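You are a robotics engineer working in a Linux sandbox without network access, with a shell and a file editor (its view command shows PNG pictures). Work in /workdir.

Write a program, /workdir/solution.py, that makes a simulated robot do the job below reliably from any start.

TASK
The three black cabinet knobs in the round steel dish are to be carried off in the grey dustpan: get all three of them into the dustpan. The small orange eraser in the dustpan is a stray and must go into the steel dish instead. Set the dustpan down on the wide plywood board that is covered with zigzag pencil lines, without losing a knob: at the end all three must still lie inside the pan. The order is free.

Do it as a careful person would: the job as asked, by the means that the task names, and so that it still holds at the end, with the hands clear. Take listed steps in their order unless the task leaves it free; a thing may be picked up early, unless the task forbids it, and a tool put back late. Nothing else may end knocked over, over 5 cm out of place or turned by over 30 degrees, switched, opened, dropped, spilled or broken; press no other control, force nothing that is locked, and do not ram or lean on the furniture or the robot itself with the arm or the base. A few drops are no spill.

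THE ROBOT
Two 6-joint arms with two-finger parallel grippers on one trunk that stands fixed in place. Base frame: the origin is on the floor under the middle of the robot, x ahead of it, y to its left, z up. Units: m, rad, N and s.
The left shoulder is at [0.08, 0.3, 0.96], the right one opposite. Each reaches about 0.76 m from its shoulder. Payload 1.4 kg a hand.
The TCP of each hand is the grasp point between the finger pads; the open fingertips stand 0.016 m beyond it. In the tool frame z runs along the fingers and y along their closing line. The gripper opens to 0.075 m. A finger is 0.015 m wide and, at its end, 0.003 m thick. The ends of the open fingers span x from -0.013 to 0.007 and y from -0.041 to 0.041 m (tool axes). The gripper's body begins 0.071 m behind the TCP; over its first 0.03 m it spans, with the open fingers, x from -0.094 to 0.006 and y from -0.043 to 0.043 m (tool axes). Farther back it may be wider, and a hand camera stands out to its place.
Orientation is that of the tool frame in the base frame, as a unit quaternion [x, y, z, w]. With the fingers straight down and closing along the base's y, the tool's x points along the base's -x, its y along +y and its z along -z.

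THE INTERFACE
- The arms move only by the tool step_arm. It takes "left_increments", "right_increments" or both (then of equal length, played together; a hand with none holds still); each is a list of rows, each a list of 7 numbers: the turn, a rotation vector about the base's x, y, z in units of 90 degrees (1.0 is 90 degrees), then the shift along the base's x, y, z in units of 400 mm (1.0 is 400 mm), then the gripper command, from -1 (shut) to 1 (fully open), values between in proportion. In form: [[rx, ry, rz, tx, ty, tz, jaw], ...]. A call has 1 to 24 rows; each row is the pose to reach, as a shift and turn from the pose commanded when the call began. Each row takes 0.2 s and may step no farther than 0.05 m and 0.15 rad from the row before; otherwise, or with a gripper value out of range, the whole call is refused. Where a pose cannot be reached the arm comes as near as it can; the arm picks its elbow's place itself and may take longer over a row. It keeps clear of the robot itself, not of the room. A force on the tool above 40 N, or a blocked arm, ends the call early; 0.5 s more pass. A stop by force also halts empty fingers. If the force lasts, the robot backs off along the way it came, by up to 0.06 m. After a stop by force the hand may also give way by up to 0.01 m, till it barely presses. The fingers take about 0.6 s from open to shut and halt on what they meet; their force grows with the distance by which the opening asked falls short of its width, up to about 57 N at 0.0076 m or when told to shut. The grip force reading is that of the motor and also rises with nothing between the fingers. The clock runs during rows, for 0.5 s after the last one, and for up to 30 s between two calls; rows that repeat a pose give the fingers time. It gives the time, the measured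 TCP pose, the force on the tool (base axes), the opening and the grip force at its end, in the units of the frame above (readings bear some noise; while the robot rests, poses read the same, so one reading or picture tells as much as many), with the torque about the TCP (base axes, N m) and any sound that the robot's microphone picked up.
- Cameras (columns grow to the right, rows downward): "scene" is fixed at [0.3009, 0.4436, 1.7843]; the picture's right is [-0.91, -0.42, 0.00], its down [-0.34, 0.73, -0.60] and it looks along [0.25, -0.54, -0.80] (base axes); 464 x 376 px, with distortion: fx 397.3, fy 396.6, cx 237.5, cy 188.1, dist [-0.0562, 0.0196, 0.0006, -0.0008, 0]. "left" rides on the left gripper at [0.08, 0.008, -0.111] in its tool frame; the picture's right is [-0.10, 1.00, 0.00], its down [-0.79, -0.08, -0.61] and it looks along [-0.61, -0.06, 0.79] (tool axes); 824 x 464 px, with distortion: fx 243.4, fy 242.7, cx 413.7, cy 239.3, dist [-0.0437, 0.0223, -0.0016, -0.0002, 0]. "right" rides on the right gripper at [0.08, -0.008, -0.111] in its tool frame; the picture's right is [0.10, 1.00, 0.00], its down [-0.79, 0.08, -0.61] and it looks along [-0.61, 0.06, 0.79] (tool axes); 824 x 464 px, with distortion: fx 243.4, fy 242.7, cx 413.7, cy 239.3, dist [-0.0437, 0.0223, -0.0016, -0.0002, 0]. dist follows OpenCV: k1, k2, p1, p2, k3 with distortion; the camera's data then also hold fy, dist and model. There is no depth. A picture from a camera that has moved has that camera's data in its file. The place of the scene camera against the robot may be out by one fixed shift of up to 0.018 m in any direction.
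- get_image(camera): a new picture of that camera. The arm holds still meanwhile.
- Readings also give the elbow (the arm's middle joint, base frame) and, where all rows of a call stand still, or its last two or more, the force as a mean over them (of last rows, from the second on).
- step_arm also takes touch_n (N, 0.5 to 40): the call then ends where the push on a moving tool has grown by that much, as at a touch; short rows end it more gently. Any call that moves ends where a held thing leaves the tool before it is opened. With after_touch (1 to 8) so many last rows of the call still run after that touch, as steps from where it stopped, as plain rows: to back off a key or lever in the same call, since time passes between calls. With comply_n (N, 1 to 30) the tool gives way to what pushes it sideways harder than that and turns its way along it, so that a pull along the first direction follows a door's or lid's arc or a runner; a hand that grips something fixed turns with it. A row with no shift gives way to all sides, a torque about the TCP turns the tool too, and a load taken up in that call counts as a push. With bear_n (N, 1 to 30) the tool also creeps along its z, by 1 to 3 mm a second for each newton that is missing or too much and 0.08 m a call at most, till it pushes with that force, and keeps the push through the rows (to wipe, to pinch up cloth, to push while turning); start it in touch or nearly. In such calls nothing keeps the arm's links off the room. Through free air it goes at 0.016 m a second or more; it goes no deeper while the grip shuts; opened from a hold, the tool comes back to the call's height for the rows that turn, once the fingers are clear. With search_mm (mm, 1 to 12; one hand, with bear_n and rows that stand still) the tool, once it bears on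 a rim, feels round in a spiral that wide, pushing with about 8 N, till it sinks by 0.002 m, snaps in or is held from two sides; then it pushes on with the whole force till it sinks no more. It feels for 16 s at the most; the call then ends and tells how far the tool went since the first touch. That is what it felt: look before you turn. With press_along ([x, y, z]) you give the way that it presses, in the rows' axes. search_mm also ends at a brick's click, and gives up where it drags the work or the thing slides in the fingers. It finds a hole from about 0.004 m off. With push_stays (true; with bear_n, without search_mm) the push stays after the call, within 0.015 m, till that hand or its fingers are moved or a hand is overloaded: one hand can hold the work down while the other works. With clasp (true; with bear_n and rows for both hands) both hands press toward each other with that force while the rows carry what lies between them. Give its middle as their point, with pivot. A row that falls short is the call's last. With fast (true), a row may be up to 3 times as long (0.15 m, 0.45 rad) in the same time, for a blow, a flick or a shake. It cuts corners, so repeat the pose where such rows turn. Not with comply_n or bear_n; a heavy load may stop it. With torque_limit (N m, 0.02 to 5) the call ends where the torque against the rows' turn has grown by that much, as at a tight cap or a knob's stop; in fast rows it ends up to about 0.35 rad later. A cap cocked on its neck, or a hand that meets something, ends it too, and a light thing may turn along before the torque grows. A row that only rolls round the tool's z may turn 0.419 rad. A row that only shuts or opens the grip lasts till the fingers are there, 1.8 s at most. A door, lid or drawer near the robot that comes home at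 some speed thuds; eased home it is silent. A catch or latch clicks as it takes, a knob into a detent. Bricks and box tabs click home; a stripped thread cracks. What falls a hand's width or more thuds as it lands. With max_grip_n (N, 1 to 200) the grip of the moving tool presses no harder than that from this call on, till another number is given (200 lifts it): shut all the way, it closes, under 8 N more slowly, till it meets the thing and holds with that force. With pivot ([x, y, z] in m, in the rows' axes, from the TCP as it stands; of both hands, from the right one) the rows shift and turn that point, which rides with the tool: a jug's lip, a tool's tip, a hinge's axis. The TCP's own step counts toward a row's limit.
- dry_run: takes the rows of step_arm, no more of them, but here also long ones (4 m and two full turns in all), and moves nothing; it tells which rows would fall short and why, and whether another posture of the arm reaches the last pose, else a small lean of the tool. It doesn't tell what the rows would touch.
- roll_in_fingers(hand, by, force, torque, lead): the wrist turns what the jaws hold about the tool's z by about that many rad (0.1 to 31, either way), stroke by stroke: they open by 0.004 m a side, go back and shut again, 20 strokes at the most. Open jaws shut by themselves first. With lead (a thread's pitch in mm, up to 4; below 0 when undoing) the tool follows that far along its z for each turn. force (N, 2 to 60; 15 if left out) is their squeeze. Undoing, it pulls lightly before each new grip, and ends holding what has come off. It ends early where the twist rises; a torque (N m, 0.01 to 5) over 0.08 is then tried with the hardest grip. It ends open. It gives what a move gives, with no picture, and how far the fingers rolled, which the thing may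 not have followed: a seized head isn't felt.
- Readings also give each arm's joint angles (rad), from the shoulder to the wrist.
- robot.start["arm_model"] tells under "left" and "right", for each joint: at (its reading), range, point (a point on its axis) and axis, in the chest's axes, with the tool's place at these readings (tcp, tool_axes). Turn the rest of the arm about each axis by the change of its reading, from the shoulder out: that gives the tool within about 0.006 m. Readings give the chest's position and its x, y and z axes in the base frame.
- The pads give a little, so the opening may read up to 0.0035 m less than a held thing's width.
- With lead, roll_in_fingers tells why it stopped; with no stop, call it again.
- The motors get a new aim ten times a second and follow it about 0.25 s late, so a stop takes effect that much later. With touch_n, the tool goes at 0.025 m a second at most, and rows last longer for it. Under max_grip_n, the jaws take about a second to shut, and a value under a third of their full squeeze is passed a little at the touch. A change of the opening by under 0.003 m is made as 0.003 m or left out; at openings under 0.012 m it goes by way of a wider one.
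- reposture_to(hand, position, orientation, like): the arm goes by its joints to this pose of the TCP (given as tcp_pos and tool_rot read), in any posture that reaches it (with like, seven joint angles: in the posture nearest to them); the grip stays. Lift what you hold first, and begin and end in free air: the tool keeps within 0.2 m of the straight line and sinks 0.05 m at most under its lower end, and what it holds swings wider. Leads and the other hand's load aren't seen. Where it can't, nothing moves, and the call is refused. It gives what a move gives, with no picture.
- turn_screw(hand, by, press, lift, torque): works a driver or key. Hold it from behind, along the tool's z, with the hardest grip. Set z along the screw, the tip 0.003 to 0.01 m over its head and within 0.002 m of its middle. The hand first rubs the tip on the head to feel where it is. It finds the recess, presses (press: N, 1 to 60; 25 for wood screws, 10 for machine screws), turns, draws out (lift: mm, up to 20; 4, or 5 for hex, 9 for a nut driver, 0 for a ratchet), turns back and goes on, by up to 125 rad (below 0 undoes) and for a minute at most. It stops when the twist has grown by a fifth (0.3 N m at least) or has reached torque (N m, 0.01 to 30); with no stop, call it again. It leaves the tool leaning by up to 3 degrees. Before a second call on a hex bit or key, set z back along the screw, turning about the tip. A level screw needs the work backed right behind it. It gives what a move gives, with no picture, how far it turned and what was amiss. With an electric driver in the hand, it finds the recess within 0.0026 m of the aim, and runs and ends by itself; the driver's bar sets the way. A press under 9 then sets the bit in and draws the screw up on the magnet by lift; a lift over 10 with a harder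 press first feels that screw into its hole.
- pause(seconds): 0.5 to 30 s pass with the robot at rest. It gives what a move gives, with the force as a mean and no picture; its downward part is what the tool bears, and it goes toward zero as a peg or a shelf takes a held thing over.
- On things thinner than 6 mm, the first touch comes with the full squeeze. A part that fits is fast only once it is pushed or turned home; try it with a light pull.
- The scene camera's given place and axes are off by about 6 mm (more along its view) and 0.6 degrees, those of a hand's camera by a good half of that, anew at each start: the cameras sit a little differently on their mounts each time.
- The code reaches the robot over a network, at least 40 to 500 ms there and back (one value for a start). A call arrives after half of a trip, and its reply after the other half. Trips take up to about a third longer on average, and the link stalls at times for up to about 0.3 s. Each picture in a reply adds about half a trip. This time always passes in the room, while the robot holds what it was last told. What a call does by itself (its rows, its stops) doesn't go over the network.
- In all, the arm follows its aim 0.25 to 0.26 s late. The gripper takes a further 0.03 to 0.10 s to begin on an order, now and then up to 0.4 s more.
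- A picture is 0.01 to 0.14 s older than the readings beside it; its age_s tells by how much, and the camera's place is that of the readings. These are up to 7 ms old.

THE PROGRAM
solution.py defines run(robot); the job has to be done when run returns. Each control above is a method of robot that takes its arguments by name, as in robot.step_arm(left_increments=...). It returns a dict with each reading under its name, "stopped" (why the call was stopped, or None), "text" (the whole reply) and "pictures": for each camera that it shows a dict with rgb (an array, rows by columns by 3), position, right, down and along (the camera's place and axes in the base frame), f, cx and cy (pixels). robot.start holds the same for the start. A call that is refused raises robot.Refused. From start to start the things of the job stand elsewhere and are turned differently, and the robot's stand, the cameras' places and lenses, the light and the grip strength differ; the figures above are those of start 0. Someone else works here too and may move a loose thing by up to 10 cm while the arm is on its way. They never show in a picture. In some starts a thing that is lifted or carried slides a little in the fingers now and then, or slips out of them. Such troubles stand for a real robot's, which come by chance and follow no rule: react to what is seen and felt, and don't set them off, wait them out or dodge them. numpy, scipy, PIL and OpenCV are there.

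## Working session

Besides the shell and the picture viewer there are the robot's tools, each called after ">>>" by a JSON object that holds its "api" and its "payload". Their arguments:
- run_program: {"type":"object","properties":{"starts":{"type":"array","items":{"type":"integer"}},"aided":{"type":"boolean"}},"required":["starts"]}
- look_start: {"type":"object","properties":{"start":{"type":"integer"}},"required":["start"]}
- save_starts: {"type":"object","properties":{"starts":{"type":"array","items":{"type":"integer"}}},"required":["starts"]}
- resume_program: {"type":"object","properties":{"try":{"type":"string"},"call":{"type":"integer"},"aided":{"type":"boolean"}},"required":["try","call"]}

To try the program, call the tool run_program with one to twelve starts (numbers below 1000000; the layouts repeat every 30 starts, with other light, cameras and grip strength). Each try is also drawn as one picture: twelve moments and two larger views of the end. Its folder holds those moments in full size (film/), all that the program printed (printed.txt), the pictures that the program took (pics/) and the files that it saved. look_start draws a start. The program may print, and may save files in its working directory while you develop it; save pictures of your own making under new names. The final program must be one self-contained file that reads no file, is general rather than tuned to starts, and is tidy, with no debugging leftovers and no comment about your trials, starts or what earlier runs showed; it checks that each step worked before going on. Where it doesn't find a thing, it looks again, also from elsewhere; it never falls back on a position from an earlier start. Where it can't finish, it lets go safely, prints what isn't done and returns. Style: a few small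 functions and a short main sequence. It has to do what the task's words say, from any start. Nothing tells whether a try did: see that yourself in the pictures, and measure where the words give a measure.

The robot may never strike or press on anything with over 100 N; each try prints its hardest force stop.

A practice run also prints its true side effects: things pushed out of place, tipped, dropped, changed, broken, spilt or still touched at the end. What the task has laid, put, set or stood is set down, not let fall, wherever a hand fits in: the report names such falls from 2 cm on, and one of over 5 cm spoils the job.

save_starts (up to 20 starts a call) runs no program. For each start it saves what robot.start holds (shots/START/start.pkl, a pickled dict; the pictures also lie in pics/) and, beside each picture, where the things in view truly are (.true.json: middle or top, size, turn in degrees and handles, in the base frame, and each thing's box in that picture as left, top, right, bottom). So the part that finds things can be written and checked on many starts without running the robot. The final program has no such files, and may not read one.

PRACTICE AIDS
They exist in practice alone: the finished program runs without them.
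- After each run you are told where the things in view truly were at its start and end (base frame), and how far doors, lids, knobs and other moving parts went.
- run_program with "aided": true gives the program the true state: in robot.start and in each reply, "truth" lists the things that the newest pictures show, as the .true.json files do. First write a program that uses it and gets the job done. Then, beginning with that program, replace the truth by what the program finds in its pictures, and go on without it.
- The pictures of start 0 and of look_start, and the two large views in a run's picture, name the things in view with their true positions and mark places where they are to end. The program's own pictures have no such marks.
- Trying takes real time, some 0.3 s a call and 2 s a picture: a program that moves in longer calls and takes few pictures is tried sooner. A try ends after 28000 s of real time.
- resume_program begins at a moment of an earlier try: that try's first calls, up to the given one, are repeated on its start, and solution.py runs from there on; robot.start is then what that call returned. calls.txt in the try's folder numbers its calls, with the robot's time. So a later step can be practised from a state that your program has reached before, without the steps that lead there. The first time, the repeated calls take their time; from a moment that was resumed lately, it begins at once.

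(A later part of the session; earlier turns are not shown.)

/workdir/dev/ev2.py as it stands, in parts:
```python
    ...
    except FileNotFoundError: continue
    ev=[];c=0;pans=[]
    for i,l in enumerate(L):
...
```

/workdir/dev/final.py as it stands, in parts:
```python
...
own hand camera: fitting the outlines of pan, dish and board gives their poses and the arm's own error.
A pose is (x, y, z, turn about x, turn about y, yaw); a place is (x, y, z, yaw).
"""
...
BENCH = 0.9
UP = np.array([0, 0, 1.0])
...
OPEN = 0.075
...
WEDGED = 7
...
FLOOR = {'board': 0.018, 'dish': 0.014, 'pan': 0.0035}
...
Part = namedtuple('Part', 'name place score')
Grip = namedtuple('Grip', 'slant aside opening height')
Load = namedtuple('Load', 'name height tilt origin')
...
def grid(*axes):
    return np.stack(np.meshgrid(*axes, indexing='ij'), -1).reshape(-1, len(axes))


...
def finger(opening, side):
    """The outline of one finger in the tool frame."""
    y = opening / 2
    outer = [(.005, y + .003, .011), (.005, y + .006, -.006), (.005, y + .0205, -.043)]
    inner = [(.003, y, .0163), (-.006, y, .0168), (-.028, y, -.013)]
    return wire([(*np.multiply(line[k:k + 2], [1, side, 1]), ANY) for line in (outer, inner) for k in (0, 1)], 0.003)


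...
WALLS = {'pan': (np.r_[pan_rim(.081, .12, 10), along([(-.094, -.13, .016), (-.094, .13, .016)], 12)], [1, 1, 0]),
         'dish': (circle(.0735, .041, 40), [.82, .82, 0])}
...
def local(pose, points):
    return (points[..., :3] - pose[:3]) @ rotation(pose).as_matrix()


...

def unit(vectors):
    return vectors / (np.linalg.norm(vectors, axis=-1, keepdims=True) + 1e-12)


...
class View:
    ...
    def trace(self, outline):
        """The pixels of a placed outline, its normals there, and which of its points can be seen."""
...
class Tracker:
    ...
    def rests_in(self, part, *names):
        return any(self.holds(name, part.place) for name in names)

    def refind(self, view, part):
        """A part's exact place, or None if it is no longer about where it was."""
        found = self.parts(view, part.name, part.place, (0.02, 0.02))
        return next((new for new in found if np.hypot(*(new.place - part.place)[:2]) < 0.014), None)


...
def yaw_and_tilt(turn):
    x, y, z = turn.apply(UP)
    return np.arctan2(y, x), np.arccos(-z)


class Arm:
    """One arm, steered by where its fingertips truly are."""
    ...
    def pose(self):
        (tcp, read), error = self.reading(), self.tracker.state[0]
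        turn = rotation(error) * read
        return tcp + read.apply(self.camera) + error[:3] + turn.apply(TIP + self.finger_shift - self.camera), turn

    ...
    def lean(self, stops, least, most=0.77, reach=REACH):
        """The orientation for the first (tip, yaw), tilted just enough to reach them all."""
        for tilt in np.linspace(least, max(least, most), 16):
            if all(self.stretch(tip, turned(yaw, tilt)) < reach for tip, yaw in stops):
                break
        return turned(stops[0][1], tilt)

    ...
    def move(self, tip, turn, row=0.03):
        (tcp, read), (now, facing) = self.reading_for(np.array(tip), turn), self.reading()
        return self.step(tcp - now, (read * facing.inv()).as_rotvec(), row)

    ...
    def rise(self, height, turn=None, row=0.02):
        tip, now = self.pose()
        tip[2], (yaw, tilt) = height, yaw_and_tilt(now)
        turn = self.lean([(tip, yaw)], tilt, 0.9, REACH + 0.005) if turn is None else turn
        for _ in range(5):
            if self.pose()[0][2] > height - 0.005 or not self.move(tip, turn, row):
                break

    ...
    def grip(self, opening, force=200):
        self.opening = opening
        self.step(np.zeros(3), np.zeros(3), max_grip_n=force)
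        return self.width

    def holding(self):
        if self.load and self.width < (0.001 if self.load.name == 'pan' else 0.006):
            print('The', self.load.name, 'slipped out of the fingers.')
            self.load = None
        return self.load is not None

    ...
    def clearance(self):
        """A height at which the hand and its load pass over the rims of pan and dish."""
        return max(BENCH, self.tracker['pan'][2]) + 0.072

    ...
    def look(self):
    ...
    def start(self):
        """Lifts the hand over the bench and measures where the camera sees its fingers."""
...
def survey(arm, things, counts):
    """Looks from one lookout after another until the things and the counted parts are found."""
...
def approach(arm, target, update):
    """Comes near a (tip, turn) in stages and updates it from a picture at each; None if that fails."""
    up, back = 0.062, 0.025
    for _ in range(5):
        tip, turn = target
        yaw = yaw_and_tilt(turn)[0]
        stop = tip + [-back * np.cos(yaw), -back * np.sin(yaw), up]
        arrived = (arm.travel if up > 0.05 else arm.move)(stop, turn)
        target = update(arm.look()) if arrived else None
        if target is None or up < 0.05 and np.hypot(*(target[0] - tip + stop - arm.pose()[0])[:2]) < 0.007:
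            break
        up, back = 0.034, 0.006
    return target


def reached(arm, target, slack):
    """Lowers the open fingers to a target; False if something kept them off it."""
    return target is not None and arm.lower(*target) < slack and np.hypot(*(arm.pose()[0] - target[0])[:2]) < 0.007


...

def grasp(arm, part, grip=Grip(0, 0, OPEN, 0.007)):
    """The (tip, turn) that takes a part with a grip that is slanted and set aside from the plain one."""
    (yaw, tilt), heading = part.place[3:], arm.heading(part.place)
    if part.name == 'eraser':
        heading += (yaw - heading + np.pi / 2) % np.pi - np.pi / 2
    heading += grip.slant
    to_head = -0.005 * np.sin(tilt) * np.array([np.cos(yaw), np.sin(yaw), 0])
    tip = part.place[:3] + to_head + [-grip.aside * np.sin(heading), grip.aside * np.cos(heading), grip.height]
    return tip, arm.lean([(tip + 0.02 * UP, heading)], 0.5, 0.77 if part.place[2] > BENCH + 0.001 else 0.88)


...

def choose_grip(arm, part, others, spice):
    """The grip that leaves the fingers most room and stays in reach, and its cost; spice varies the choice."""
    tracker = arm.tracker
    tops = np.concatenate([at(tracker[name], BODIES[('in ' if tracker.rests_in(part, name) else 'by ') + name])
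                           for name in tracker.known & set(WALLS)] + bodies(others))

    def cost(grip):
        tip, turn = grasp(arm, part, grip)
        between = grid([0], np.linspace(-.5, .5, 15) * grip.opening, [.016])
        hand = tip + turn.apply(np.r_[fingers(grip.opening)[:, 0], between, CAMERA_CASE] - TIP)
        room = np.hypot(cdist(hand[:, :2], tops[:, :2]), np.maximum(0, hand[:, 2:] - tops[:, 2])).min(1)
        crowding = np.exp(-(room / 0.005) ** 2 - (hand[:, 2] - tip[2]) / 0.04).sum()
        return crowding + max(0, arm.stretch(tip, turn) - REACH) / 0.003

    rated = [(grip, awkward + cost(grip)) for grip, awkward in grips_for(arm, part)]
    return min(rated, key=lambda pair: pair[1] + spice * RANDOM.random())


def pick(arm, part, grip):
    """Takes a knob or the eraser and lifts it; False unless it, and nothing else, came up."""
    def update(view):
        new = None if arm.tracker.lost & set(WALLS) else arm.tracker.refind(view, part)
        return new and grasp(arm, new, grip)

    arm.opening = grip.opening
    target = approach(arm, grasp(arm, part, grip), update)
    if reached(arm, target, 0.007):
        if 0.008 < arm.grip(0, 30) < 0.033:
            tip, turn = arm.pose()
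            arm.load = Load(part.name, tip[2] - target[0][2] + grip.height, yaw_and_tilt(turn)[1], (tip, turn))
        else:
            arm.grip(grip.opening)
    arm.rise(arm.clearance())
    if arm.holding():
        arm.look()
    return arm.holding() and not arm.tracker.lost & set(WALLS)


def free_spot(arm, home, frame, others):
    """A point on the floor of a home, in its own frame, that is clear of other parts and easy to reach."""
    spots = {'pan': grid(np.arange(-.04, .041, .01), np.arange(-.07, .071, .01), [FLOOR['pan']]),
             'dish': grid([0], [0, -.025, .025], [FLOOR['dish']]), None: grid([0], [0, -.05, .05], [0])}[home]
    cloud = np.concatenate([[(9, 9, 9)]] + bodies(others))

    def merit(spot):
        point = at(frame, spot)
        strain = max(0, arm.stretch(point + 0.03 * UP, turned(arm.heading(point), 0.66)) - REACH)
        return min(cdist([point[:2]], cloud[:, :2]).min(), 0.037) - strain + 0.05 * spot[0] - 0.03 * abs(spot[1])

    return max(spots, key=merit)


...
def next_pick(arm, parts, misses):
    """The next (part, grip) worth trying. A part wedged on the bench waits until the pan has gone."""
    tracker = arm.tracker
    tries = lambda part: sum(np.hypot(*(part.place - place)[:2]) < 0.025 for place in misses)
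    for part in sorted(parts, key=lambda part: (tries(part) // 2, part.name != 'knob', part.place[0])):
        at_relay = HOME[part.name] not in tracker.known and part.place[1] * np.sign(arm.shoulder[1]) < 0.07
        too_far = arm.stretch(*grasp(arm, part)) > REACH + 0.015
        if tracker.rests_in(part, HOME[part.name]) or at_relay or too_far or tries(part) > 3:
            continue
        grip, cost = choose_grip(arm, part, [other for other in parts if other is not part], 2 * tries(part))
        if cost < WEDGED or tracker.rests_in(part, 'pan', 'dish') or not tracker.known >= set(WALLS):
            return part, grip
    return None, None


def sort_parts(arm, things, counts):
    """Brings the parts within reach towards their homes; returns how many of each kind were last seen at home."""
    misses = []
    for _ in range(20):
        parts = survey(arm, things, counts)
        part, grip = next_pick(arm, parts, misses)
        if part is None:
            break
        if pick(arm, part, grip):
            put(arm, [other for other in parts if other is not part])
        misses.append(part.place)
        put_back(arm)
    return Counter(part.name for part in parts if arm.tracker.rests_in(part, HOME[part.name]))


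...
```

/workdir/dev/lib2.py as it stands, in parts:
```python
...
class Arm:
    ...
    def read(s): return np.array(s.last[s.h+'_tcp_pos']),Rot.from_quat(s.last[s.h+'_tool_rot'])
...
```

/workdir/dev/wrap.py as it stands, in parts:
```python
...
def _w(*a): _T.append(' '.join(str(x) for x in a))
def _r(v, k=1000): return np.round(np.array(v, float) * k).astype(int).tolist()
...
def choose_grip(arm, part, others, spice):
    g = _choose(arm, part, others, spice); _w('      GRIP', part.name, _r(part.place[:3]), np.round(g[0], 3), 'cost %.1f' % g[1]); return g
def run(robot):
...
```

```bash
cd /workdir; sed -i 's/ev=\[\];c=0;pans=\[\]/ev=[];c=0;pans=[];last=""/' dev/ev2.py; python dev/ev2.py 011; python dev/ev2.py 010 | cut -c1-330
```

```text
100 q 0.83 panz [42, 51, 49, 48, 57, 46, 47] t 3 w294 w296 w296 w21 153:low[0,0,-8] w027
101 q 0.77 panz [46, 51, 48, 50, 53, 57, 49] t 3 w297 w297 w297 w209 w027
102 q 0.85 panz [45, 48, 54, 49, 50, 50, 60] t 3 w296 w296 w296 w209 150:low[-1,0,-6] w027
103 q 0.8 panz [38, 41, 49, 50, 49, 55, 53] t 3 w297 21:EMPTY(pick/rise) w295 w297 71:EMPTY(pick/rise) w295 w297 w211 w027
104 q 0.8 panz [42, 51, 49, 48, 49, 54, 45] t 2 w293 51:low[1,0,6] w298 85:low[2,0,6] w295 119:low[2,0,6] w209 w026
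105 q 0.82 panz [42, 52, 50, 50, 56, 49, 45] t 3 w294 w297 w297 w211 w026
106 q 0.81 panz [42, 52, 47, 47, 47, 48, 56] t 2 w296 w296 w296 w21 w027
107 q 0.81 panz [39, 36, 48, 50, 52, 59, 52] t 2 w298 w296 w298 w211 w027
108 q 0.85 panz [47, 52, 51, 50, 51, 56, 49] t 3 w295 w295 w295 w21 w027
109 q 0.83 panz [38, 47, 51, 49, 55, 54, 52] t 3 w296 w296 85:refind-k w296 w207 w027
110 q 0.85 panz [42, 52, 47, 50, 48, 44, 53] t 7 w296 w297 w297 w21 152:low[0,0,-6] w027
111 q 0.84 panz [48, 51, 51, 50, 50, 62, 51] t 3 w296 w296 w296 w211 w027
15 q 0.77 panz [40, 49, 52, 50, 58, 48, 47] t 3 w297 26:EMPTY(put/cross_gap/grip) w297 w297 78:EMPTY(put/approach/travel) w21 99:EMPTY(put/cross_gap/grip) w245 w109 w028
17 q 0.83 panz [41, 42, 52, 50, 51, 64, 53] t 3 w296 26:EMPTY(put/cross_gap/grip) w296 w296 w208 108:EMPTY(put/cross_gap/grip) w212 w028
18 q 0.43 panz [52, 50, 51, 51, 51, 59, 50] t 3 w294 w297 51:EMPTY(put/cross_gap/grip) w297 w209 103:EMPTY(put/cross_gap/grip) 115:low[4,-2,11] 128:low[4,-1,10] 141:low[3,-2,10] 154:low[5,-2,10] w028 214:low[11,2,32] w242 233:lost-pan w242 266:lost-pan 279:lost-pan w242 295:lost-pan 345:low[13,1,31] 354:lost-board 356:lost-board
19 q 0.82 panz [44, 55, 52, 52, 49, 48, 49] t 2 w298 w298 57:EMPTY(put/cross_gap/grip) w298 w211 102:EMPTY(put/cross_gap/grip) w11 w026
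20 q 0.81 panz [42, 54, 50, 50, 49, 53, 53] t 2 w296 27:EMPTY(put/cross_gap/grip) w284 w166 81:EMPTY(put/cross_gap/grip) w296 w21 166:low[-1,0,-10] w028
23 q 0.81 panz [40, 53, 50, 49, 56, 49, 46] t 3 w294 27:EMPTY(put/cross_gap/grip) w296 w296 100:refind-e w211 118:EMPTY(put/cross_gap/grip) w211 w026
```

```bash
cd /workdir; python - <<'E'
s=open('dev/final.py').read()
def rep(a,b,n=1):
    global s
    assert s.count(a)==n,(a,s.count(a))
    s=s.replace(a,b)
rep("a place is (x, y, z, yaw).","the place of a small part is (x, y, z, yaw, tilt).")
rep("Grip = namedtuple('Grip', 'slant aside opening height')","Grip = namedtuple('Grip', 'slant offset opening width')")
rep('''def unit(vectors):''','''def towards(yaw, length=1.0):
    return length * np.array([np.cos(yaw), np.sin(yaw), 0])


def unit(vectors):''')
rep("stop = tip + [-back * np.cos(yaw), -back * np.sin(yaw), up]","stop = tip - towards(yaw, back) + up * UP")
a=s.index("def grasp(arm, part"); b=s.index("def choose_grip")
s=s[:a]+'''def grasp(arm, part, grip=Grip(0, 0.007 * UP, OPEN, OPEN)):
    """The (tip, turn) that takes a part with a grip; a tipped knob is taken by its head."""
    yaw, tilt = part.place[3:]
    tip, heading = part.place[:3] + grip.offset - towards(yaw, 0.005 * np.sin(tilt)), arm.heading(part.place)
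    steepest = 0.77 if part.place[2] > BENCH + 0.001 else 0.88
    return tip, arm.lean([(tip + 0.02 * UP, heading + grip.slant)], 0.5, steepest)


def grips_for(arm, part):
    """The possible grips, each with how awkward it is: a knob by head or stem, the eraser by sides or ends."""
    yaw, tipped = part.place[3], np.sin(part.place[4])
    for slant, aside in grid(np.linspace(-1.2, 1.2, 17), [0, -.0035, .0035]):
        heading = arm.heading(part.place) + slant
        offset, awkward = towards(heading + np.pi / 2, aside), (slant / 0.8) ** 2 + abs(aside) / 0.005
        across, askew = abs(np.sin(heading - yaw)), 3.5 * np.sin(2 * (heading - yaw)) ** 2
        if part.name == 'knob':
            head = Grip(slant, offset + 0.005 * (1 + tipped) * UP, 0.044 + 0.004 * tipped, 0.0315)
            yield head, awkward + askew * tipped ** 2
            if not tipped:
                yield Grip(slant, offset + 0.016 * UP, 0.03, 0.0315), awkward + 4
        elif across > 0.98:
            yield Grip(slant, offset + 0.007 * UP, OPEN, 0.063), awkward + askew + 2
        elif across < 0.65:
            for ahead in (0, -0.02, 0.02):
                sides = Grip(slant, offset + towards(yaw, ahead) + 0.007 * UP, 0.037 + 0.03 * across, 0.0228)
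                yield sides, awkward + askew + abs(ahead) / 0.015


'''+s[b:]
a=s.index("def pick(arm, part"); b=s.index("def free_spot")
s=s[:a]+'''def close_in(arm, part, grip):
    """Brings the fingers down to a part, following it by sight; returns the part's floor height, or None."""
    def update(view):
        new = None if arm.tracker.lost & set(WALLS) else arm.tracker.refind(view, part)
        return new and grasp(arm, new, grip)

    arm.opening = grip.opening
    target = approach(arm, grasp(arm, part, grip), update)
    return target[0][2] - grip.offset[2] if reached(arm, target, 0.007) else None


def nudge(arm, part):
    """Pushes the eraser's near end away from the pan's side wall, to make room for a finger."""
    yaw, side = part.place[3], np.sign(local(arm.tracker['pan'], part.place)[1])
    offset = towards(yaw, -0.043) + towards(yaw + np.pi / 2, 0.003 * side) + 0.005 * UP
    if close_in(arm, part, Grip(yaw + 0.4 * side - arm.heading(part.place), offset, 0, 0)):
        tip, turn = arm.pose()
        arm.move(tip + towards(yaw - 0.6 * side, 0.04), turn, 0.008)


def pick(arm, part, grip):
    """Takes a knob or the eraser and lifts it; False unless it, and nothing else, came up."""
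    floor = close_in(arm, part, grip)
    if floor and 0.008 < arm.grip(0, 30) < grip.width:
        tip, turn = arm.pose()
        arm.load = Load(part.name, tip[2] - floor, yaw_and_tilt(turn)[1], (tip, turn))
    elif floor:
        arm.grip(grip.opening)
    arm.rise(arm.clearance())
    if arm.holding():
        arm.look()
    return arm.holding() and not arm.tracker.lost & set(WALLS)


'''+s[b:]
rep("'dish': grid([0], [0, -.025, .025], [FLOOR['dish']])","'dish': grid([-.008], [0, -.025, .025], [FLOOR['dish']])")
rep('''    """The next (part, grip) worth trying. A part wedged on the bench waits until the pan has gone."""''',
'''    """The next (part, grip) worth trying, with no grip for an eraser that needs a nudge first.

    A part wedged on the bench waits until the pan has gone.
    """''')
rep('''        if cost < WEDGED or tracker.rests_in(part, 'pan', 'dish') or''','''        by_wall = tracker.rests_in(part, 'pan') and abs(local(tracker['pan'], part.place)[1]) > 0.09
        if by_wall and cost > WEDGED and tries(part) < 3:
            return part, None
        if cost < WEDGED or tracker.rests_in(part, 'pan', 'dish') or''')
rep('''        if pick(arm, part, grip):
''','''        if grip is None:
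            nudge(arm, part)
        elif pick(arm, part, grip):
''')
open('dev/final.py','w').write(s)
w=open('dev/wrap.py').read()
w=w.replace("np.round(g[0], 3), 'cost","'slant %.2f' % g[0].slant, _r(g[0].offset), 'open', _r(g[0].opening), 'cost")
open('dev/wrap.py','w').write(w)
E
cat dev/drop.py; sed -n 1,3p runs/010_start18/calls.txt | cut -c1-200; sed -n 100,110p runs/010_start18/calls.txt | cut -c1-140; cat dev/t26.py
```

```text
# ======================= dev experiment: let a part fall while crossing the gap =======================
_cross = cross_gap; _DROPS = []
class _Spoiler:
    def __init__(s, robot, rng): s.robot, s.n, s.rng = robot, 0, rng
    def __getattr__(s, k): return getattr(s.robot, k)
    def step_arm(s, **kw):
        s.n += 1
        if s.n == 2:
            rows = kw['left_increments']; first = s.rng.uniform(-1, .3)
            for k, r in enumerate(rows): r[6] = -1 if k == 0 else first if k == 1 else .5
        return s.robot.step_arm(**kw)
def cross_gap(arm, home):
    seed = int(arm.robot.start['pictures']['left']['rgb'].sum()); _DROPS.append(home)
    if len(_DROPS) not in (1 + seed % 2, 3 + seed // 2 % 2): return _cross(arm, home)
    name, robot = arm.load.name, arm.robot; arm.robot = _Spoiler(robot, np.random.default_rng(seed + len(_DROPS)))
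    _cross(arm, home); arm.robot = robot; _w('TEST DROP'); arm.grip(0)
    o = _npicture(arm) and arm._o; print('TEST DROP', name, [(_r(np.array(t['centre']) - arm.tracker['dish'][:3]), t['tilt']) for t in o['truth'] if name in t['name']])
1 1.4 s step_arm
2 3.5 s step_arm
3 3.7 s get_image
100 105.9 s get_image
101 108.0 s step_arm
102 109.2 s step_arm
103 110.5 s step_arm
104 110.6 s get_image
105 112.5 s step_arm
106 112.7 s get_image
107 115.4 s step_arm
108 115.5 s get_image
109 118.2 s step_arm
110 118.3 s get_image
from t22 import *
class R: pass
e=get('008_start9',24); v,t=view(M,e); rb=R(); rb.start=dict(e['reply'],pictures={'left':e['pic']}); a=M.Arm(rb,'left'); a.tracker=t; a.finger_shift=e['shift']
v.screen(t.walls()); P=t.parts(v,'knob',(.65,v.eye[1]),(.18,.32))+t.parts(v,'eraser',(.65,v.eye[1]),(.18,.32))
for p in P:
    t0=time.time(); g,c=M.choose_grip(a,p,[o for o in P if o is not p],0); print(p.name,p.place.round(3),round(float(p.score),2),np.round(g,3),round(c,1),round(time.time()-t0,1))
for xy in [(.513,.17),(.505,.172),(.5,.175),(.49,.18),(.49,.24),(.625,.172),(.64,.175),(.66,.24)]:
  for kn in ({'pan','dish'},{'dish'}):
    t.known=kn; p=M.Part('knob',np.array([*xy,.9,0,0]),1); g,c=M.choose_grip(a,p,[],0); print(xy,len(kn),np.round(g,3),round(c,1),end='   ')
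  print()
```

```bash
cd /workdir; cat > dev/shove.py <<'E'


# ======================= dev experiment: shove the eraser against the pan's wall, sort only the eraser =======================
def _run(robot):
    left = Arm(robot, 'left'); left.start()
    rng = np.random.default_rng(int(robot.start['pictures']['left']['rgb'].sum()))
    part = survey(left, ['pan', 'dish'], {'knob': 0, 'eraser': 1})[0]
    g = Grip(-left.heading(part.place), np.array([rng.uniform(-.012, .008), -.02, .006]), 0, 0)
    if close_in(left, part, g):
        tip, turn = left.pose(); left.move(tip + [rng.uniform(-.03, .0), rng.uniform(.04, .052), 0], turn, .008)
    _w('SHOVED')
    print(sort_parts(left, ['pan', 'dish'], {'knob': 0, 'eraser': 1}))
E
cat dev/final.py dev/wrap.py dev/shove.py > solution.py; python -c "import ast;ast.parse(open('solution.py').read())"; awk 'length>120' dev/final.py
```

```text
(no output)
```

>>> {"api": "run_program", "payload": {"starts": [18,21,15,19,23,12], "aided": true}}

```text
start 18: the program ran to its end; ended at 180 s after 176 calls; force stops 0; side effects: none; picture: runs/012_start18/film.png
truly, at the start (base frame, m): cabinet knob middle [0.54, 0.265, 0.926], turned 0.0 degrees; dustpan middle [0.598, 0.03, 0.932], turned -180.0 degrees; cabinet knob middle [0.54, 0.215, 0.926], turned 0.0 degrees; eraser middle [0.6, 0.1, 0.909], turned 0.0 degrees; steel parts dish middle [0.565, 0.24, 0.921], turned 0.0 degrees; cabinet knob middle [0.59, 0.24, 0.926], turned 0.0 degrees; dustpan top [0.56, 0.03, 0.905], turned -180.0 degrees; penciled shelf panel middle [0.612, -0.352, 0.909], turned 80.0 degrees; second nail middle [0.798, -0.134, 0.958], slid to 0.0 (shut 0.0, open 0.026)
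truly, at the end (base frame, m): cabinet knob middle [0.54, 0.265, 0.926], turned 0.0 degrees; dustpan middle [0.598, 0.03, 0.932], turned 180.0 degrees; cabinet knob middle [0.54, 0.215, 0.926], turned 0.0 degrees; eraser middle [0.554, 0.117, 0.91], turned 13.0 degrees; steel parts dish middle [0.565, 0.24, 0.921], turned 0.0 degrees; cabinet knob middle [0.591, 0.24, 0.926], turned 0.0 degrees; dustpan top [0.56, 0.03, 0.905], turned 180.0 degrees; penciled shelf panel middle [0.612, -0.352, 0.909], turned 80.0 degrees; second cleat screw middle [0.812, 0.134, 0.945], slid to 0.0 (shut 0.0, open 0.024); cleat middle [0.819, 0.203, 0.927], turned -95.0 degrees; first cleat screw middle [0.825, 0.273, 0.945], slid to 0.0 (shut 0.0, open 0.024); second nail middle [0.798, -0.134, 0.958], slid to 0.0 (shut 0.0, open 0.026); first nail middle [0.792, -0.014, 0.958], slid to 0.0 (shut 0.0, open 0.026); shelf end middle [0.844, 0.21, 0.909], turned -84.0 degrees
truly, parts that move: second nail slides from 0 (shut) to 26 (open) mm: 0 at the start, 0 to 0 on the way, 0 at the end; second cleat screw slides from 0 (shut) to 24 (open) mm: 0 at the start, 0 to 0 on the way, 0 at the end; first cleat screw slides from 0 (shut) to 24 (open) mm: 0 at the start, 0 to 0 on the way, 0 at the end; first nail slides from 0 (shut) to 26 (open) mm: 0 at the start, 0 to 0 on the way, 0 at the end; cordless drill chuck turns from 0 (shut) to 360 (open) degrees: 0 at the start, 0 to 0 on the way, 0 at the end
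Counter()
calls 176 real 348s lost 0 picks 6 backs 4 searches 2 far 0

start 21: the program ran to its end; ended at 90 s after 80 calls; force stops 0; side effects: none; picture: runs/012_start21/film.png
truly, at the start (base frame, m): cabinet knob middle [0.59, 0.315, 0.926], turned 0.0 degrees; dustpan middle [0.648, 0.08, 0.932], turned -180.0 degrees; cabinet knob middle [0.59, 0.265, 0.926], turned 0.0 degrees; eraser middle [0.65, 0.15, 0.909], turned 0.0 degrees; steel parts dish middle [0.615, 0.29, 0.921], turned 0.0 degrees; cabinet knob middle [0.64, 0.29, 0.926], turned 0.0 degrees; dustpan top [0.61, 0.08, 0.905], turned -180.0 degrees; penciled shelf panel middle [0.669, -0.257, 0.909], turned -94.0 degrees
truly, at the end (base frame, m): cabinet knob middle [0.59, 0.315, 0.926], turned 0.0 degrees; dustpan middle [0.683, 0.055, 0.932], turned 168.0 degrees; cabinet knob middle [0.59, 0.265, 0.926], turned 0.0 degrees; eraser middle [0.712, 0.148, 0.909], turned -36.0 degrees; steel parts dish middle [0.615, 0.29, 0.921], turned 0.0 degrees; cabinet knob middle [0.64, 0.29, 0.926], turned 0.0 degrees; dustpan top [0.646, 0.063, 0.905], turned 168.0 degrees; penciled shelf panel middle [0.669, -0.257, 0.909], turned -94.0 degrees; second cleat screw middle [0.862, 0.184, 0.945], slid to 0.0 (shut 0.0, open 0.024)
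truly, parts that move: first nail slides from 0 (shut) to 26 (open) mm: 0 at the start, 0 to 0 on the way, 0 at the end; second nail slides from 0 (shut) to 26 (open) mm: 0 at the start, 0 to 0 on the way, 0 at the end; first cleat screw slides from 0 (shut) to 24 (open) mm: 0 at the start, 0 to 0 on the way, 0 at the end; second cleat screw slides from 0 (shut) to 24 (open) mm: 0 at the start, 0 to 0 on the way, 0 at the end
Counter()
calls 80 real 153s lost 1 picks 0 backs 0 searches 4 far 0

start 15: the program ran to its end; ended at 327 s after 277 calls; force stops 0; side effects: none; picture: runs/012_start15/film.png
truly, at the start (base frame, m): cabinet knob middle [0.54, 0.215, 0.926], turned 0.0 degrees; dustpan middle [0.598, -0.02, 0.932], turned -180.0 degrees; cabinet knob middle [0.54, 0.165, 0.926], turned 0.0 degrees; eraser middle [0.6, 0.05, 0.909], turned 0.0 degrees; steel parts dish middle [0.565, 0.19, 0.921], turned 0.0 degrees; cabinet knob middle [0.59, 0.19, 0.926], turned 0.0 degrees; dustpan top [0.56, -0.02, 0.905], turned -180.0 degrees; penciled shelf panel middle [0.684, -0.413, 0.909], turned 2.0 degrees; vise handle middle [0.417, 0.7, 0.946], turned to -0.0 degrees (shut 0.0, open 360.0); second nail middle [0.798, -0.184, 0.958], slid to 0.0 (shut 0.0, open 0.026); vise jaw middle [0.526, 0.7, 0.961], slid to 0.05 (shut 0.0, open 0.08); first cleat screw middle [0.825, 0.223, 0.945], slid to 0.0 (shut 0.0, open 0.024); trim strip middle [0.795, -0.124, 0.941], turned -87.0 degrees; cleat middle [0.819, 0.153, 0.927], turned -95.0 degrees; pine batten middle [0.807, -0.12, 0.919], turned -94.0 degrees
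truly, at the end (base frame, m): cabinet knob middle [0.54, 0.215, 0.926], turned 0.0 degrees; dustpan middle [0.603, -0.006, 0.932], turned -180.0 degrees; cabinet knob middle [0.54, 0.165, 0.926], turned 0.0 degrees; eraser middle [0.569, 0.089, 0.909], turned -4.0 degrees; steel parts dish middle [0.565, 0.19, 0.921], turned 0.0 degrees; cabinet knob middle [0.592, 0.19, 0.926], turned 0.0 degrees; dustpan top [0.565, -0.006, 0.905], turned -180.0 degrees; penciled shelf panel middle [0.684, -0.413, 0.909], turned 2.0 degrees; first cleat screw middle [0.825, 0.223, 0.945], slid to 0.0 (shut 0.0, open 0.024); cleat middle [0.819, 0.153, 0.927], turned -95.0 degrees; second cleat screw middle [0.812, 0.084, 0.945], slid to 0.0 (shut 0.0, open 0.024); trim strip middle [0.795, -0.124, 0.941], turned -87.0 degrees; shelf end middle [0.844, 0.16, 0.909], turned -84.0 degrees; pine batten middle [0.807, -0.12, 0.919], turned -94.0 degrees
truly, parts that move: vise handle turns from 0 (shut) to 360 (open) degrees: -0 at the start, -0 to -0 on the way, -0 at the end; second nail slides from 0 (shut) to 26 (open) mm: 0 at the start, 0 to 0 on the way, 0 at the end; vise jaw slides from 0 (shut) to 80 (open) mm: 50 at the start, 50 to 50 on the way, 50 at the end; first cleat screw slides from 0 (shut) to 24 (open) mm: 0 at the start, 0 to 0 on the way, 0 at the end; second cleat screw slides from 0 (shut) to 24 (open) mm: 0 at the start, 0 to 0 on the way, 0 at the end; first nail slides from 0 (shut) to 26 (open) mm: 0 at the start, 0 to 0 on the way, 0 at the end; cordless drill chuck turns from 0 (shut) to 360 (open) degrees: 0 at the start, 0 to 0 on the way, 0 at the end
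Counter()
calls 277 real 556s lost 0 picks 6 backs 6 searches 3 far 2

start 19: the program ran to its end; ended at 184 s after 182 calls; force stops 0; side effects: none; picture: runs/012_start19/film.png
truly, at the start (base frame, m): cabinet knob middle [0.54, 0.315, 0.926], turned 0.0 degrees; dustpan middle [0.598, 0.08, 0.932], turned -180.0 degrees; cabinet knob middle [0.54, 0.265, 0.926], turned 0.0 degrees; eraser middle [0.6, 0.15, 0.909], turned 0.0 degrees; steel parts dish middle [0.565, 0.29, 0.921], turned 0.0 degrees; cabinet knob middle [0.59, 0.29, 0.926], turned 0.0 degrees; dustpan top [0.56, 0.08, 0.905], turned -180.0 degrees; penciled shelf panel middle [0.575, -0.259, 0.909], turned -82.0 degrees; cleat middle [0.819, 0.253, 0.927], turned -95.0 degrees; first cleat screw middle [0.825, 0.323, 0.945], slid to 0.0 (shut 0.0, open 0.024); second cleat screw middle [0.812, 0.184, 0.945], slid to 0.0 (shut 0.0, open 0.024); shelf end middle [0.844, 0.26, 0.909], turned -84.0 degrees
truly, at the end (base frame, m): cabinet knob middle [0.54, 0.315, 0.926], turned 0.0 degrees; dustpan middle [0.647, 0.059, 0.932], turned 166.0 degrees; cabinet knob middle [0.54, 0.265, 0.926], turned 0.0 degrees; eraser middle [0.677, 0.154, 0.91], turned -3.0 degrees; steel parts dish middle [0.565, 0.29, 0.921], turned 0.0 degrees; cabinet knob middle [0.588, 0.29, 0.926], turned 0.0 degrees; dustpan top [0.61, 0.068, 0.905], turned 166.0 degrees; penciled shelf panel middle [0.575, -0.259, 0.909], turned -82.0 degrees; second cleat screw middle [0.812, 0.184, 0.945], slid to 0.0 (shut 0.0, open 0.024); cleat middle [0.819, 0.253, 0.927], turned -95.0 degrees; first cleat screw middle [0.825, 0.323, 0.945], slid to 0.0 (shut 0.0, open 0.024); first nail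 middle [0.809, 0.032, 0.958], slid to 0.0 (shut 0.0, open 0.026)
truly, parts that move: first cleat screw slides from 0 (shut) to 24 (open) mm: 0 at the start, 0 to 0 on the way, 0 at the end; second cleat screw slides from 0 (shut) to 24 (open) mm: 0 at the start, 0 to 0 on the way, 0 at the end; first nail slides from 0 (shut) to 26 (open) mm: 0 at the start, 0 to 0 on the way, 0 at the end; second nail slides from 0 (shut) to 26 (open) mm: 0 at the start, 0 to 0 on the way, 0 at the end; cordless drill chuck turns from 0 (shut) to 360 (open) degrees: 0 at the start, 0 to 0 on the way, 0 at the end
Counter()
calls 182 real 355s lost 2 picks 3 backs 3 searches 5 far 0

start 23: the program ran to its end; ended at 75 s after 67 calls; force stops 0; side effects: none; picture: runs/012_start23/film.png
truly, at the start (base frame, m): cabinet knob middle [0.54, 0.265, 0.926], turned 0.0 degrees; dustpan middle [0.598, 0.03, 0.932], turned -180.0 degrees; cabinet knob middle [0.54, 0.215, 0.926], turned 0.0 degrees; eraser middle [0.6, 0.1, 0.909], turned 0.0 degrees; steel parts dish middle [0.565, 0.24, 0.921], turned 0.0 degrees; cabinet knob middle [0.59, 0.24, 0.926], turned 0.0 degrees; dustpan top [0.56, 0.03, 0.905], turned -180.0 degrees; penciled shelf panel middle [0.657, -0.358, 0.909], turned -13.0 degrees; second nail middle [0.798, -0.134, 0.958], slid to 0.0 (shut 0.0, open 0.026)
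truly, at the end (base frame, m): cabinet knob middle [0.54, 0.265, 0.926], turned 0.0 degrees; dustpan middle [0.641, 0.015, 0.932], turned 168.0 degrees; cabinet knob middle [0.54, 0.215, 0.926], turned 0.0 degrees; eraser middle [0.671, 0.106, 0.909], turned -11.0 degrees; steel parts dish middle [0.565, 0.24, 0.921], turned 0.0 degrees; cabinet knob middle [0.59, 0.24, 0.926], turned 0.0 degrees; dustpan top [0.604, 0.022, 0.905], turned 168.0 degrees; penciled shelf panel middle [0.657, -0.358, 0.909], turned -13.0 degrees; second cleat screw middle [0.812, 0.134, 0.945], slid to 0.0 (shut 0.0, open 0.024); cleat middle [0.819, 0.203, 0.927], turned -95.0 degrees; first cleat screw middle [0.825, 0.273, 0.945], slid to 0.0 (shut 0.0, open 0.024); second nail middle [0.804, -0.144, 0.958], slid to -0.0 (shut 0.0, open 0.026); shelf end middle [0.844, 0.21, 0.909], turned -84.0 degrees
truly, parts that move: second nail slides from 0 (shut) to 26 (open) mm: 0 at the start, 0 to 0 on the way, -0 at the end; second cleat screw slides from 0 (shut) to 24 (open) mm: 0 at the start, 0 to 0 on the way, 0 at the end; first cleat screw slides from 0 (shut) to 24 (open) mm: 0 at the start, 0 to 0 on the way, 0 at the end; first nail slides from 0 (shut) to 26 (open) mm: 0 at the start, 0 to 0 on the way, 0 at the end
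Counter()
calls 67 real 127s lost 3 picks 0 backs 0 searches 4 far 0

start 12: the program ran to its end; ended at 125 s after 111 calls; force stops 0; side effects: none; picture: runs/012_start12/film.png
truly, at the start (base frame, m): cabinet knob middle [0.54, 0.265, 0.926], turned 0.0 degrees; dustpan middle [0.598, 0.03, 0.932], turned -180.0 degrees; cabinet knob middle [0.54, 0.215, 0.926], turned 0.0 degrees; eraser middle [0.6, 0.1, 0.909], turned 0.0 degrees; steel parts dish middle [0.565, 0.24, 0.921], turned 0.0 degrees; cabinet knob middle [0.59, 0.24, 0.926], turned 0.0 degrees; dustpan top [0.56, 0.03, 0.905], turned -180.0 degrees; penciled shelf panel middle [0.58, -0.299, 0.909], turned -86.0 degrees; second nail middle [0.798, -0.134, 0.958], slid to 0.0 (shut 0.0, open 0.026)
truly, at the end (base frame, m): cabinet knob middle [0.54, 0.28, 0.926], turned 0.0 degrees; dustpan middle [0.614, 0.024, 0.932], turned 176.0 degrees; cabinet knob middle [0.54, 0.206, 0.926], turned 3.0 degrees; eraser middle [0.543, 0.24, 0.92], turned -6.0 degrees; steel parts dish middle [0.565, 0.24, 0.921], turned 0.0 degrees; cabinet knob middle [0.591, 0.24, 0.926], turned 0.0 degrees; dustpan top [0.576, 0.027, 0.905], turned 176.0 degrees; penciled shelf panel middle [0.58, -0.299, 0.909], turned -86.0 degrees; second cleat screw middle [0.812, 0.134, 0.945], slid to 0.0 (shut 0.0, open 0.024); cleat middle [0.819, 0.203, 0.927], turned -95.0 degrees; first cleat screw middle [0.825, 0.273, 0.945], slid to 0.0 (shut 0.0, open 0.024); second nail middle [0.798, -0.134, 0.958], slid to 0.0 (shut 0.0, open 0.026)
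truly, parts that move: second nail slides from 0 (shut) to 26 (open) mm: 0 at the start, 0 to 0 on the way, 0 at the end; second cleat screw slides from 0 (shut) to 24 (open) mm: 0 at the start, 0 to 0 on the way, 0 at the end; first cleat screw slides from 0 (shut) to 24 (open) mm: 0 at the start, 0 to 0 on the way, 0 at the end; first nail slides from 0 (shut) to 26 (open) mm: 0 at the start, 0 to 0 on the way, 0 at the end; cordless drill chuck turns from 0 (shut) to 360 (open) degrees: 0 at the start, 0 to 0 on the way, 0 at the end
Counter({'eraser': 1})
calls 111 real 224s lost 1 picks 2 backs 1 searches 3 far 0
```

```bash
cd /workdir; cat > dev/key.sh <<'E'
#!/bin/bash
# key.sh RUN pattern : key lines
grep -E "$2" runs/$1/trace.txt | sed 's/, /,/g;s/knob \[[^;]*;* *//g;s/dish \[[^;]*//;s/ F \[/ F[/;s/Tx.* w / w /;s/ q4.*//;s/^ *//' | grep -v '^TRUE *$' | cut -c1-${3:-130}
E
chmod +x dev/key.sh; for s in 21 23 12; do echo == $s; dev/key.sh 012_start$s "TRUE|GRIP|LOWERED|SHOVED| nudge d|pick/grip|FIND eraser  ->" | sed -n '/SHOVED/,$p' | head -24; done
```

```text
== 21
SHOVED
TRUE pan [649,84,932] y-180 t0; eraser [658,180,909] y-24 t0
FIND eraser  -> [655,180,903] y-22 t0 0.91;
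GRIP eraser [655,180,903] slant -0.15 [17,-11,7] open 38 cost 13.6
LOWERED [11,-1,33]
TRUE pan [658,81,932] y177 t0; eraser [671,177,909] y-27 t0
TRUE pan [657,81,932] y177 t0; eraser [670,177,909] y-27 t0
FIND eraser  -> [661,179,903] y-15 t0 0.93;
GRIP eraser [661,179,903] slant -0.15 [-1,-3,7] open 39 cost 12.8
LOWERED [2,-1,2]
47 51s l nudge d [26,-30,0] at [639,174,894] [11,35] F[-6,2,-1]  w 0.0
TRUE pan [667,64,932] y173 t0; eraser [687,159,909] y-31 t0
FIND eraser  -> [667,179,903] y-7 t0 0.98;
GRIP eraser [667,179,903] slant 0.15 [0,-3,7] open 39 cost 11.4
LOWERED [2,0,2]
TRUE eraser [688,159,909] y-31 t0
63 70s l nudge d [30,-27,0] at [649,165,904] [17,41] F[-3,1,2]  w 0.0
TRUE pan [674,59,932] y171 t0; eraser [697,153,909] y-33 t0
FIND eraser  -> [676,176,903] y-12 t0 0.96;
GRIP eraser [676,176,903] slant 0.00 [-20,1,7] open 37 cost 13.6
LOWERED [14,-1,37]
TRUE pan [683,55,932] y168 t0; eraser [712,148,909] y-36 t0
FIND eraser  -> [696,166,903] y-10 t0 0.97;
== 23
SHOVED
TRUE pan [601,39,932] y-180 t0; eraser [604,140,909] y-10 t0
FIND eraser  -> [591,140,903] y-8 t0 0.79;
GRIP eraser [591,140,903] slant 0.15 [19,-7,7] open 37 cost 21.4
LOWERED [2,-1,3]
32 32s l nudge d [29,-27,0] at [569,139,894] [21,26] F[-5,4,2]  w 0.0
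TRUE pan [616,27,932] y175 t0; eraser [628,127,909] y-14 t0
FIND eraser  -> [616,135,903] y-13 t0 0.84;
GRIP eraser [616,135,903] slant 0.00 [18,-8,7] open 39 cost 16.2
LOWERED [1,-1,1]
47 48s l nudge d [27,-29,0] at [594,123,891] [12,30] F[5,-3,1]  w 0.0
TRUE pan [626,21,932] y172 t0; eraser [650,114,909] y-7 t0
FIND eraser  -> [631,121,903] y-9 t0 0.96;
GRIP eraser [631,121,903] slant 0.30 [0,-3,7] open 42 cost 6.3
FIND eraser  -> [633,121,903] y-9 t0 0.93;
GRIP eraser [633,121,903] slant 0.15 [-20,0,7] open 37 cost 9.3
LOWERED [2,0,0]
TRUE pan [627,21,932] y172 t0
64 71s l nudge d [29,-28,0] at [616,107,894] [15,38] F[-2,2,0]  w 0.0
TRUE pan [641,15,932] y168 t0; eraser [671,106,909] y-11 t0
FIND eraser  -> [659,115,904] y-14 t0 0.96;
== 12
SHOVED
TRUE pan [594,38,932] y-179 t0; eraser [594,128,909] y-18 t0
FIND eraser  -> [589,131,903] y-20 t0 0.87;
GRIP eraser [589,131,903] slant 0.00 [18,-10,7] open 39 cost 8.4
LOWERED [1,0,1]
31 36s l nudge d [23,-33,0] at [576,124,910] [4,30] F[-10,6,0]  w 0.0
TRUE pan [610,15,932] y176 t0; eraser [618,104,909] y-24 t0
FIND eraser  -> [610,109,903] y-18 t0 0.96;
GRIP eraser [610,109,903] slant 0.00 [-1,-3,7] open 37 cost 6.5
LOWERED [0,-2,0]
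TRUE pan [611,21,932] y176 t0; eraser [617,104,909] y-20 t0
46 56s l pick/grip d [0,0,0] at [610,106,911] [-19,38] F[3,-2,4]  w 0.0211
TRUE eraser [616,103,970] y-18 t2
TRUE eraser [545,243,983] y-6 t0
TRUE eraser [559,241,964] y-6 t2
LOWERED [7,-1,24]
TRUE eraser [573,240,944] y-6 t3
LOWERED [-1,0,4]
TRUE eraser [612,106,910] y-18 t1
TRUE pan [613,24,932] y176 t0; eraser [614,108,909] y-19 t0
FIND eraser  -> [605,111,903] y-20 t0 0.97;
GRIP eraser [605,111,903] slant 0.15 [18,-10,7] open 42 cost 4.8
LOWERED [3,-2,1]
TRUE pan [614,24,932] y176 t0; eraser [615,108,909] y-19 t0
```

```bash
cd /workdir; grep -E "LOOK|SEARCH|FIND|TRUE" runs/012_start21/trace.txt | sed 's/, /,/g;s/knob \[[^;]*;* *//g;s/^ *//' | tail -32 | cut -c1-200; sed -n 1,30p dev/t22.py
```

```text
21    LOOK [{'D': (0.91,48),'P': (0.95,128)}] err [0,-2,0] [1,-27,-19] dish [623,289,900] y7 t0 pan [614,83,900] y-1 t0 1.5s
FIND eraser [655,180] -> [654,180,903] y-10 t0 0.99;
23    LOOK [{'D': (0.92,48),'P': (0.95,107)}] err [1,-2,-1] [-1,-27,-19] dish [622,289,900] y3 t0 pan [615,84,900] y-1 t0 1.6s
FIND eraser [655,180] -> [654,179,903] y-13 t0 0.94;
TRUE pan [658,81,932] y177 t0; eraser [671,177,909] y-27 t0
34    LOOK [{'D': (0.84,45),'P': (0.82,170)}] err [0,0,1] [3,-25,-12] dish [622,289,900] y3 t0 pan [615,84,900] y-1 t0 2.4s
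TRUE pan [657,81,932] y177 t0; eraser [670,177,909] y-27 t0
FIND eraser  -> [661,179,903] y-15 t0 0.93;
36    LOOK [{'D': (0.72,48),'P': (0.94,133)},{'P': (0.93,133)}] err [-5,-2,-3] [-2,-30,4] dish? [623,291,900] y3 t0 pan [618,86,900] y-1 t0 3.0s
FIND eraser [661,179] -> [658,183,903] y-1 t0 1.00;
38    LOOK [{'D': (0.8,48),'P': (0.88,113)}] err [-3,-3,-1] [2,-28,1] dish [620,292,900] y3 t0 pan [621,87,900] y-1 t0 2.4s
FIND eraser [661,179] -> [663,183,903] y-13 t0 0.96;
51    LOOK [{'D': (0.33,44),'P': (0.85,163)},{'P': (0.79,163)}] err [-4,0,-1] [-1,-17,11] dish! [621,292,900] y3 t0 pan [622,86,900] y-1 t0 3.2s
TRUE pan [667,64,932] y173 t0; eraser [687,159,909] y-31 t0
SEARCH dish True dish [602,300,900] y-4 t0 pan [622,86,900] y-1 t0
FIND eraser  -> [667,179,903] y-7 t0 0.98;
53    LOOK [{'D': (0.96,48),'P': (0.82,122)}] err [-7,3,-2] [1,-23,27] dish [602,300,900] y-3 t0 pan [624,85,900] y-1 t0 3.5s
FIND eraser [667,179] -> [669,179,903] y3 t0 0.98;
55    LOOK [{'D': (0.95,39),'P': (0.86,106)}] err [-9,2,-1] [2,-28,34] dish [600,302,900] y-7 t0 pan [628,85,900] y-2 t0 1.6s
FIND eraser [667,179] -> [667,179,903] y25 t0 0.91;
TRUE eraser [688,159,909] y-31 t0
67    LOOK [{'D': (0.93,48),'P': (0.78,165)}] err [-6,0,-1] [-3,-18,16] dish [602,301,900] y-9 t0 pan [628,84,900] y-2 t0 2.6s
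TRUE pan [674,59,932] y171 t0; eraser [697,153,909] y-33 t0
FIND eraser  -> [676,176,903] y-12 t0 0.96;
69    LOOK [{'D': (0.97,25),'P': (0.78,129)}] err [-8,2,2] [2,-16,25] dish [604,300,900] y-8 t0 pan [630,82,900] y-3 t0 3.0s
FIND eraser [676,176] -> [682,174,903] y-13 t0 0.98;
71    LOOK [{'D': (0.91,22),'P': (0.88,100)}] err [-9,3,2] [3,-19,27] dish [605,300,900] y-7 t0 pan [630,81,900] y-3 t0 1.6s
FIND eraser [676,176] -> [684,172,903] y-15 t0 0.92;
TRUE pan [683,55,932] y168 t0; eraser [712,148,909] y-36 t0
80    LOOK [{'D': (0.91,45),'P': (0.7,158)},{'D': (0.92,45)}] err [-5,1,0] [-1,-18,12] dish [606,300,900] y-7 t0 pan? [630,81,900] y-3 t0 3.0s
SEARCH pan True dish [606,299,900] y-7 t0 pan [643,77,900] y-10 t0
FIND eraser  -> [696,166,903] y-10 t0 0.97;
# knob/eraser detection offline on logged looks. usage: t22.py runs...
from lg import *
import final as M, sys, time
def true_rel(e,t,name):
    "true part positions moved into the tracker's frame (by the nearest container)"
    out=[]
    for k in e['T'].get(name,[]):
        c=np.array(k['centre']); best=None
        for n in ('dish','pan'):
            if n not in t.known or n not in e['T']: continue
            q=e['T'][n][0]; p=np.array(q['centre'])
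            if n=='pan': a=np.radians(q['yaw']-180); p=p-.038*np.array([np.cos(a),np.sin(a),0])
            d=np.hypot(*(c-p)[:2])-(.07 if n=='dish' else .125)
            if best is None or d<best[0]: best=(d,c+np.r_[(t[n][:3]-p)[:2],0])
        if best: out.append((best[1],k['tilt']))
    return out
def cases(runs):
    for run in runs:
        for e in entries(run):
            if 'after' not in e or not e['cur']: continue
            if e['tag'].startswith(('survey','pick/approach')): yield e
if __name__=='__main__':
    S=[];R=[]
    for e in cases(sys.argv[1:]):
        v,t=view(M,e)
        if e['tag'].startswith('survey'): t.known|={'pan','dish'} if e['hand']=='left' else {'pan'}
        if not t['pan'][0]: continue
        v.screen(t.walls()); tr=true_rel(e,t,'knob')
        if e['tag'].startswith('survey'):
            t0=time.time(); P=t.parts(v,'knob',(.65,v.eye[1]),(.18,.32)); dt=time.time()-t0; used=set()
```

```bash
cd /workdir; for s in 18 15 19; do echo == $s; dev/key.sh 012_start$s "TRUE pan|GRIP|SHOVED| nudge d|pick/grip" | sed -n '/SHOVED/,$p' | head -9; done
```

```text
== 18
SHOVED
GRIP eraser [593,101,903] slant 0.30 [0,0,7] open 37 cost 0.1
21 24s l pick/grip d [0,0,0] at [594,103,911] [-3,34] F[-1,0,-1]  w 0.0
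22 26s l pick/grip d [0,0,0] at [594,104,911] [-3,34] F[-1,0,0]  w 0.037
TRUE pan [598,29,932] y180 t0
GRIP eraser [533,102,903] slant 0.30 [0,0,7] open 38 cost 0.2
34 38s l pick/grip d [0,0,0] at [534,102,911] [-6,29] F[-4,2,0]  w 0.0214
GRIP eraser [537,105,903] slant 0.30 [0,0,7] open 39 cost 0.2
72 76s l pick/grip d [0,0,0] at [539,104,911] [-5,29] F[-1,0,1]  w 0.0212
== 15
SHOVED
TRUE pan [600,-6,932] y-179 t0; eraser [599,88,909] y-7 t0
GRIP eraser [585,76,903] slant 0.30 [19,-6,7] open 38 cost 9.6
29 37s l nudge d [29,-27,0] at [582,61,946] [9,33] F[-5,4,4]  w 0.0
GRIP eraser [595,69,903] slant 0.60 [1,-3,7] open 47 cost 4.0
43 54s l pick/grip d [0,0,0] at [596,71,912] [12,42] F[-7,5,0]  w 0.021
TRUE pan [601,-7,932] y-179 t0; eraser [609,83,971] y14 t3
TRUE pan [602,-7,932] y-179 t0; eraser [610,84,910] y14 t2
GRIP eraser [595,75,903] slant 0.45 [-20,-3,7] open 39 cost 3.5
== 19
SHOVED
TRUE pan [600,88,932] y-180 t0; eraser [602,185,909] y-11 t0
GRIP eraser [598,181,903] slant 0.00 [19,-8,7] open 37 cost 13.5
29 28s l nudge d [27,-29,0] at [584,172,912] [13,29] F[-12,5,1]  w 0.0
TRUE pan [613,73,932] y176 t0; eraser [622,170,909] y-16 t0
GRIP eraser [604,178,903] slant 0.15 [20,-6,7] open 38 cost 10.0
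44 44s l nudge d [30,-26,0] at [593,167,910] [18,29] F[-3,2,2]  w 0.0
TRUE pan [623,65,932] y173 t0; eraser [643,159,909] y-16 t0
GRIP eraser [629,170,903] slant 0.00 [-1,-3,7] open 38 cost 10.1
```

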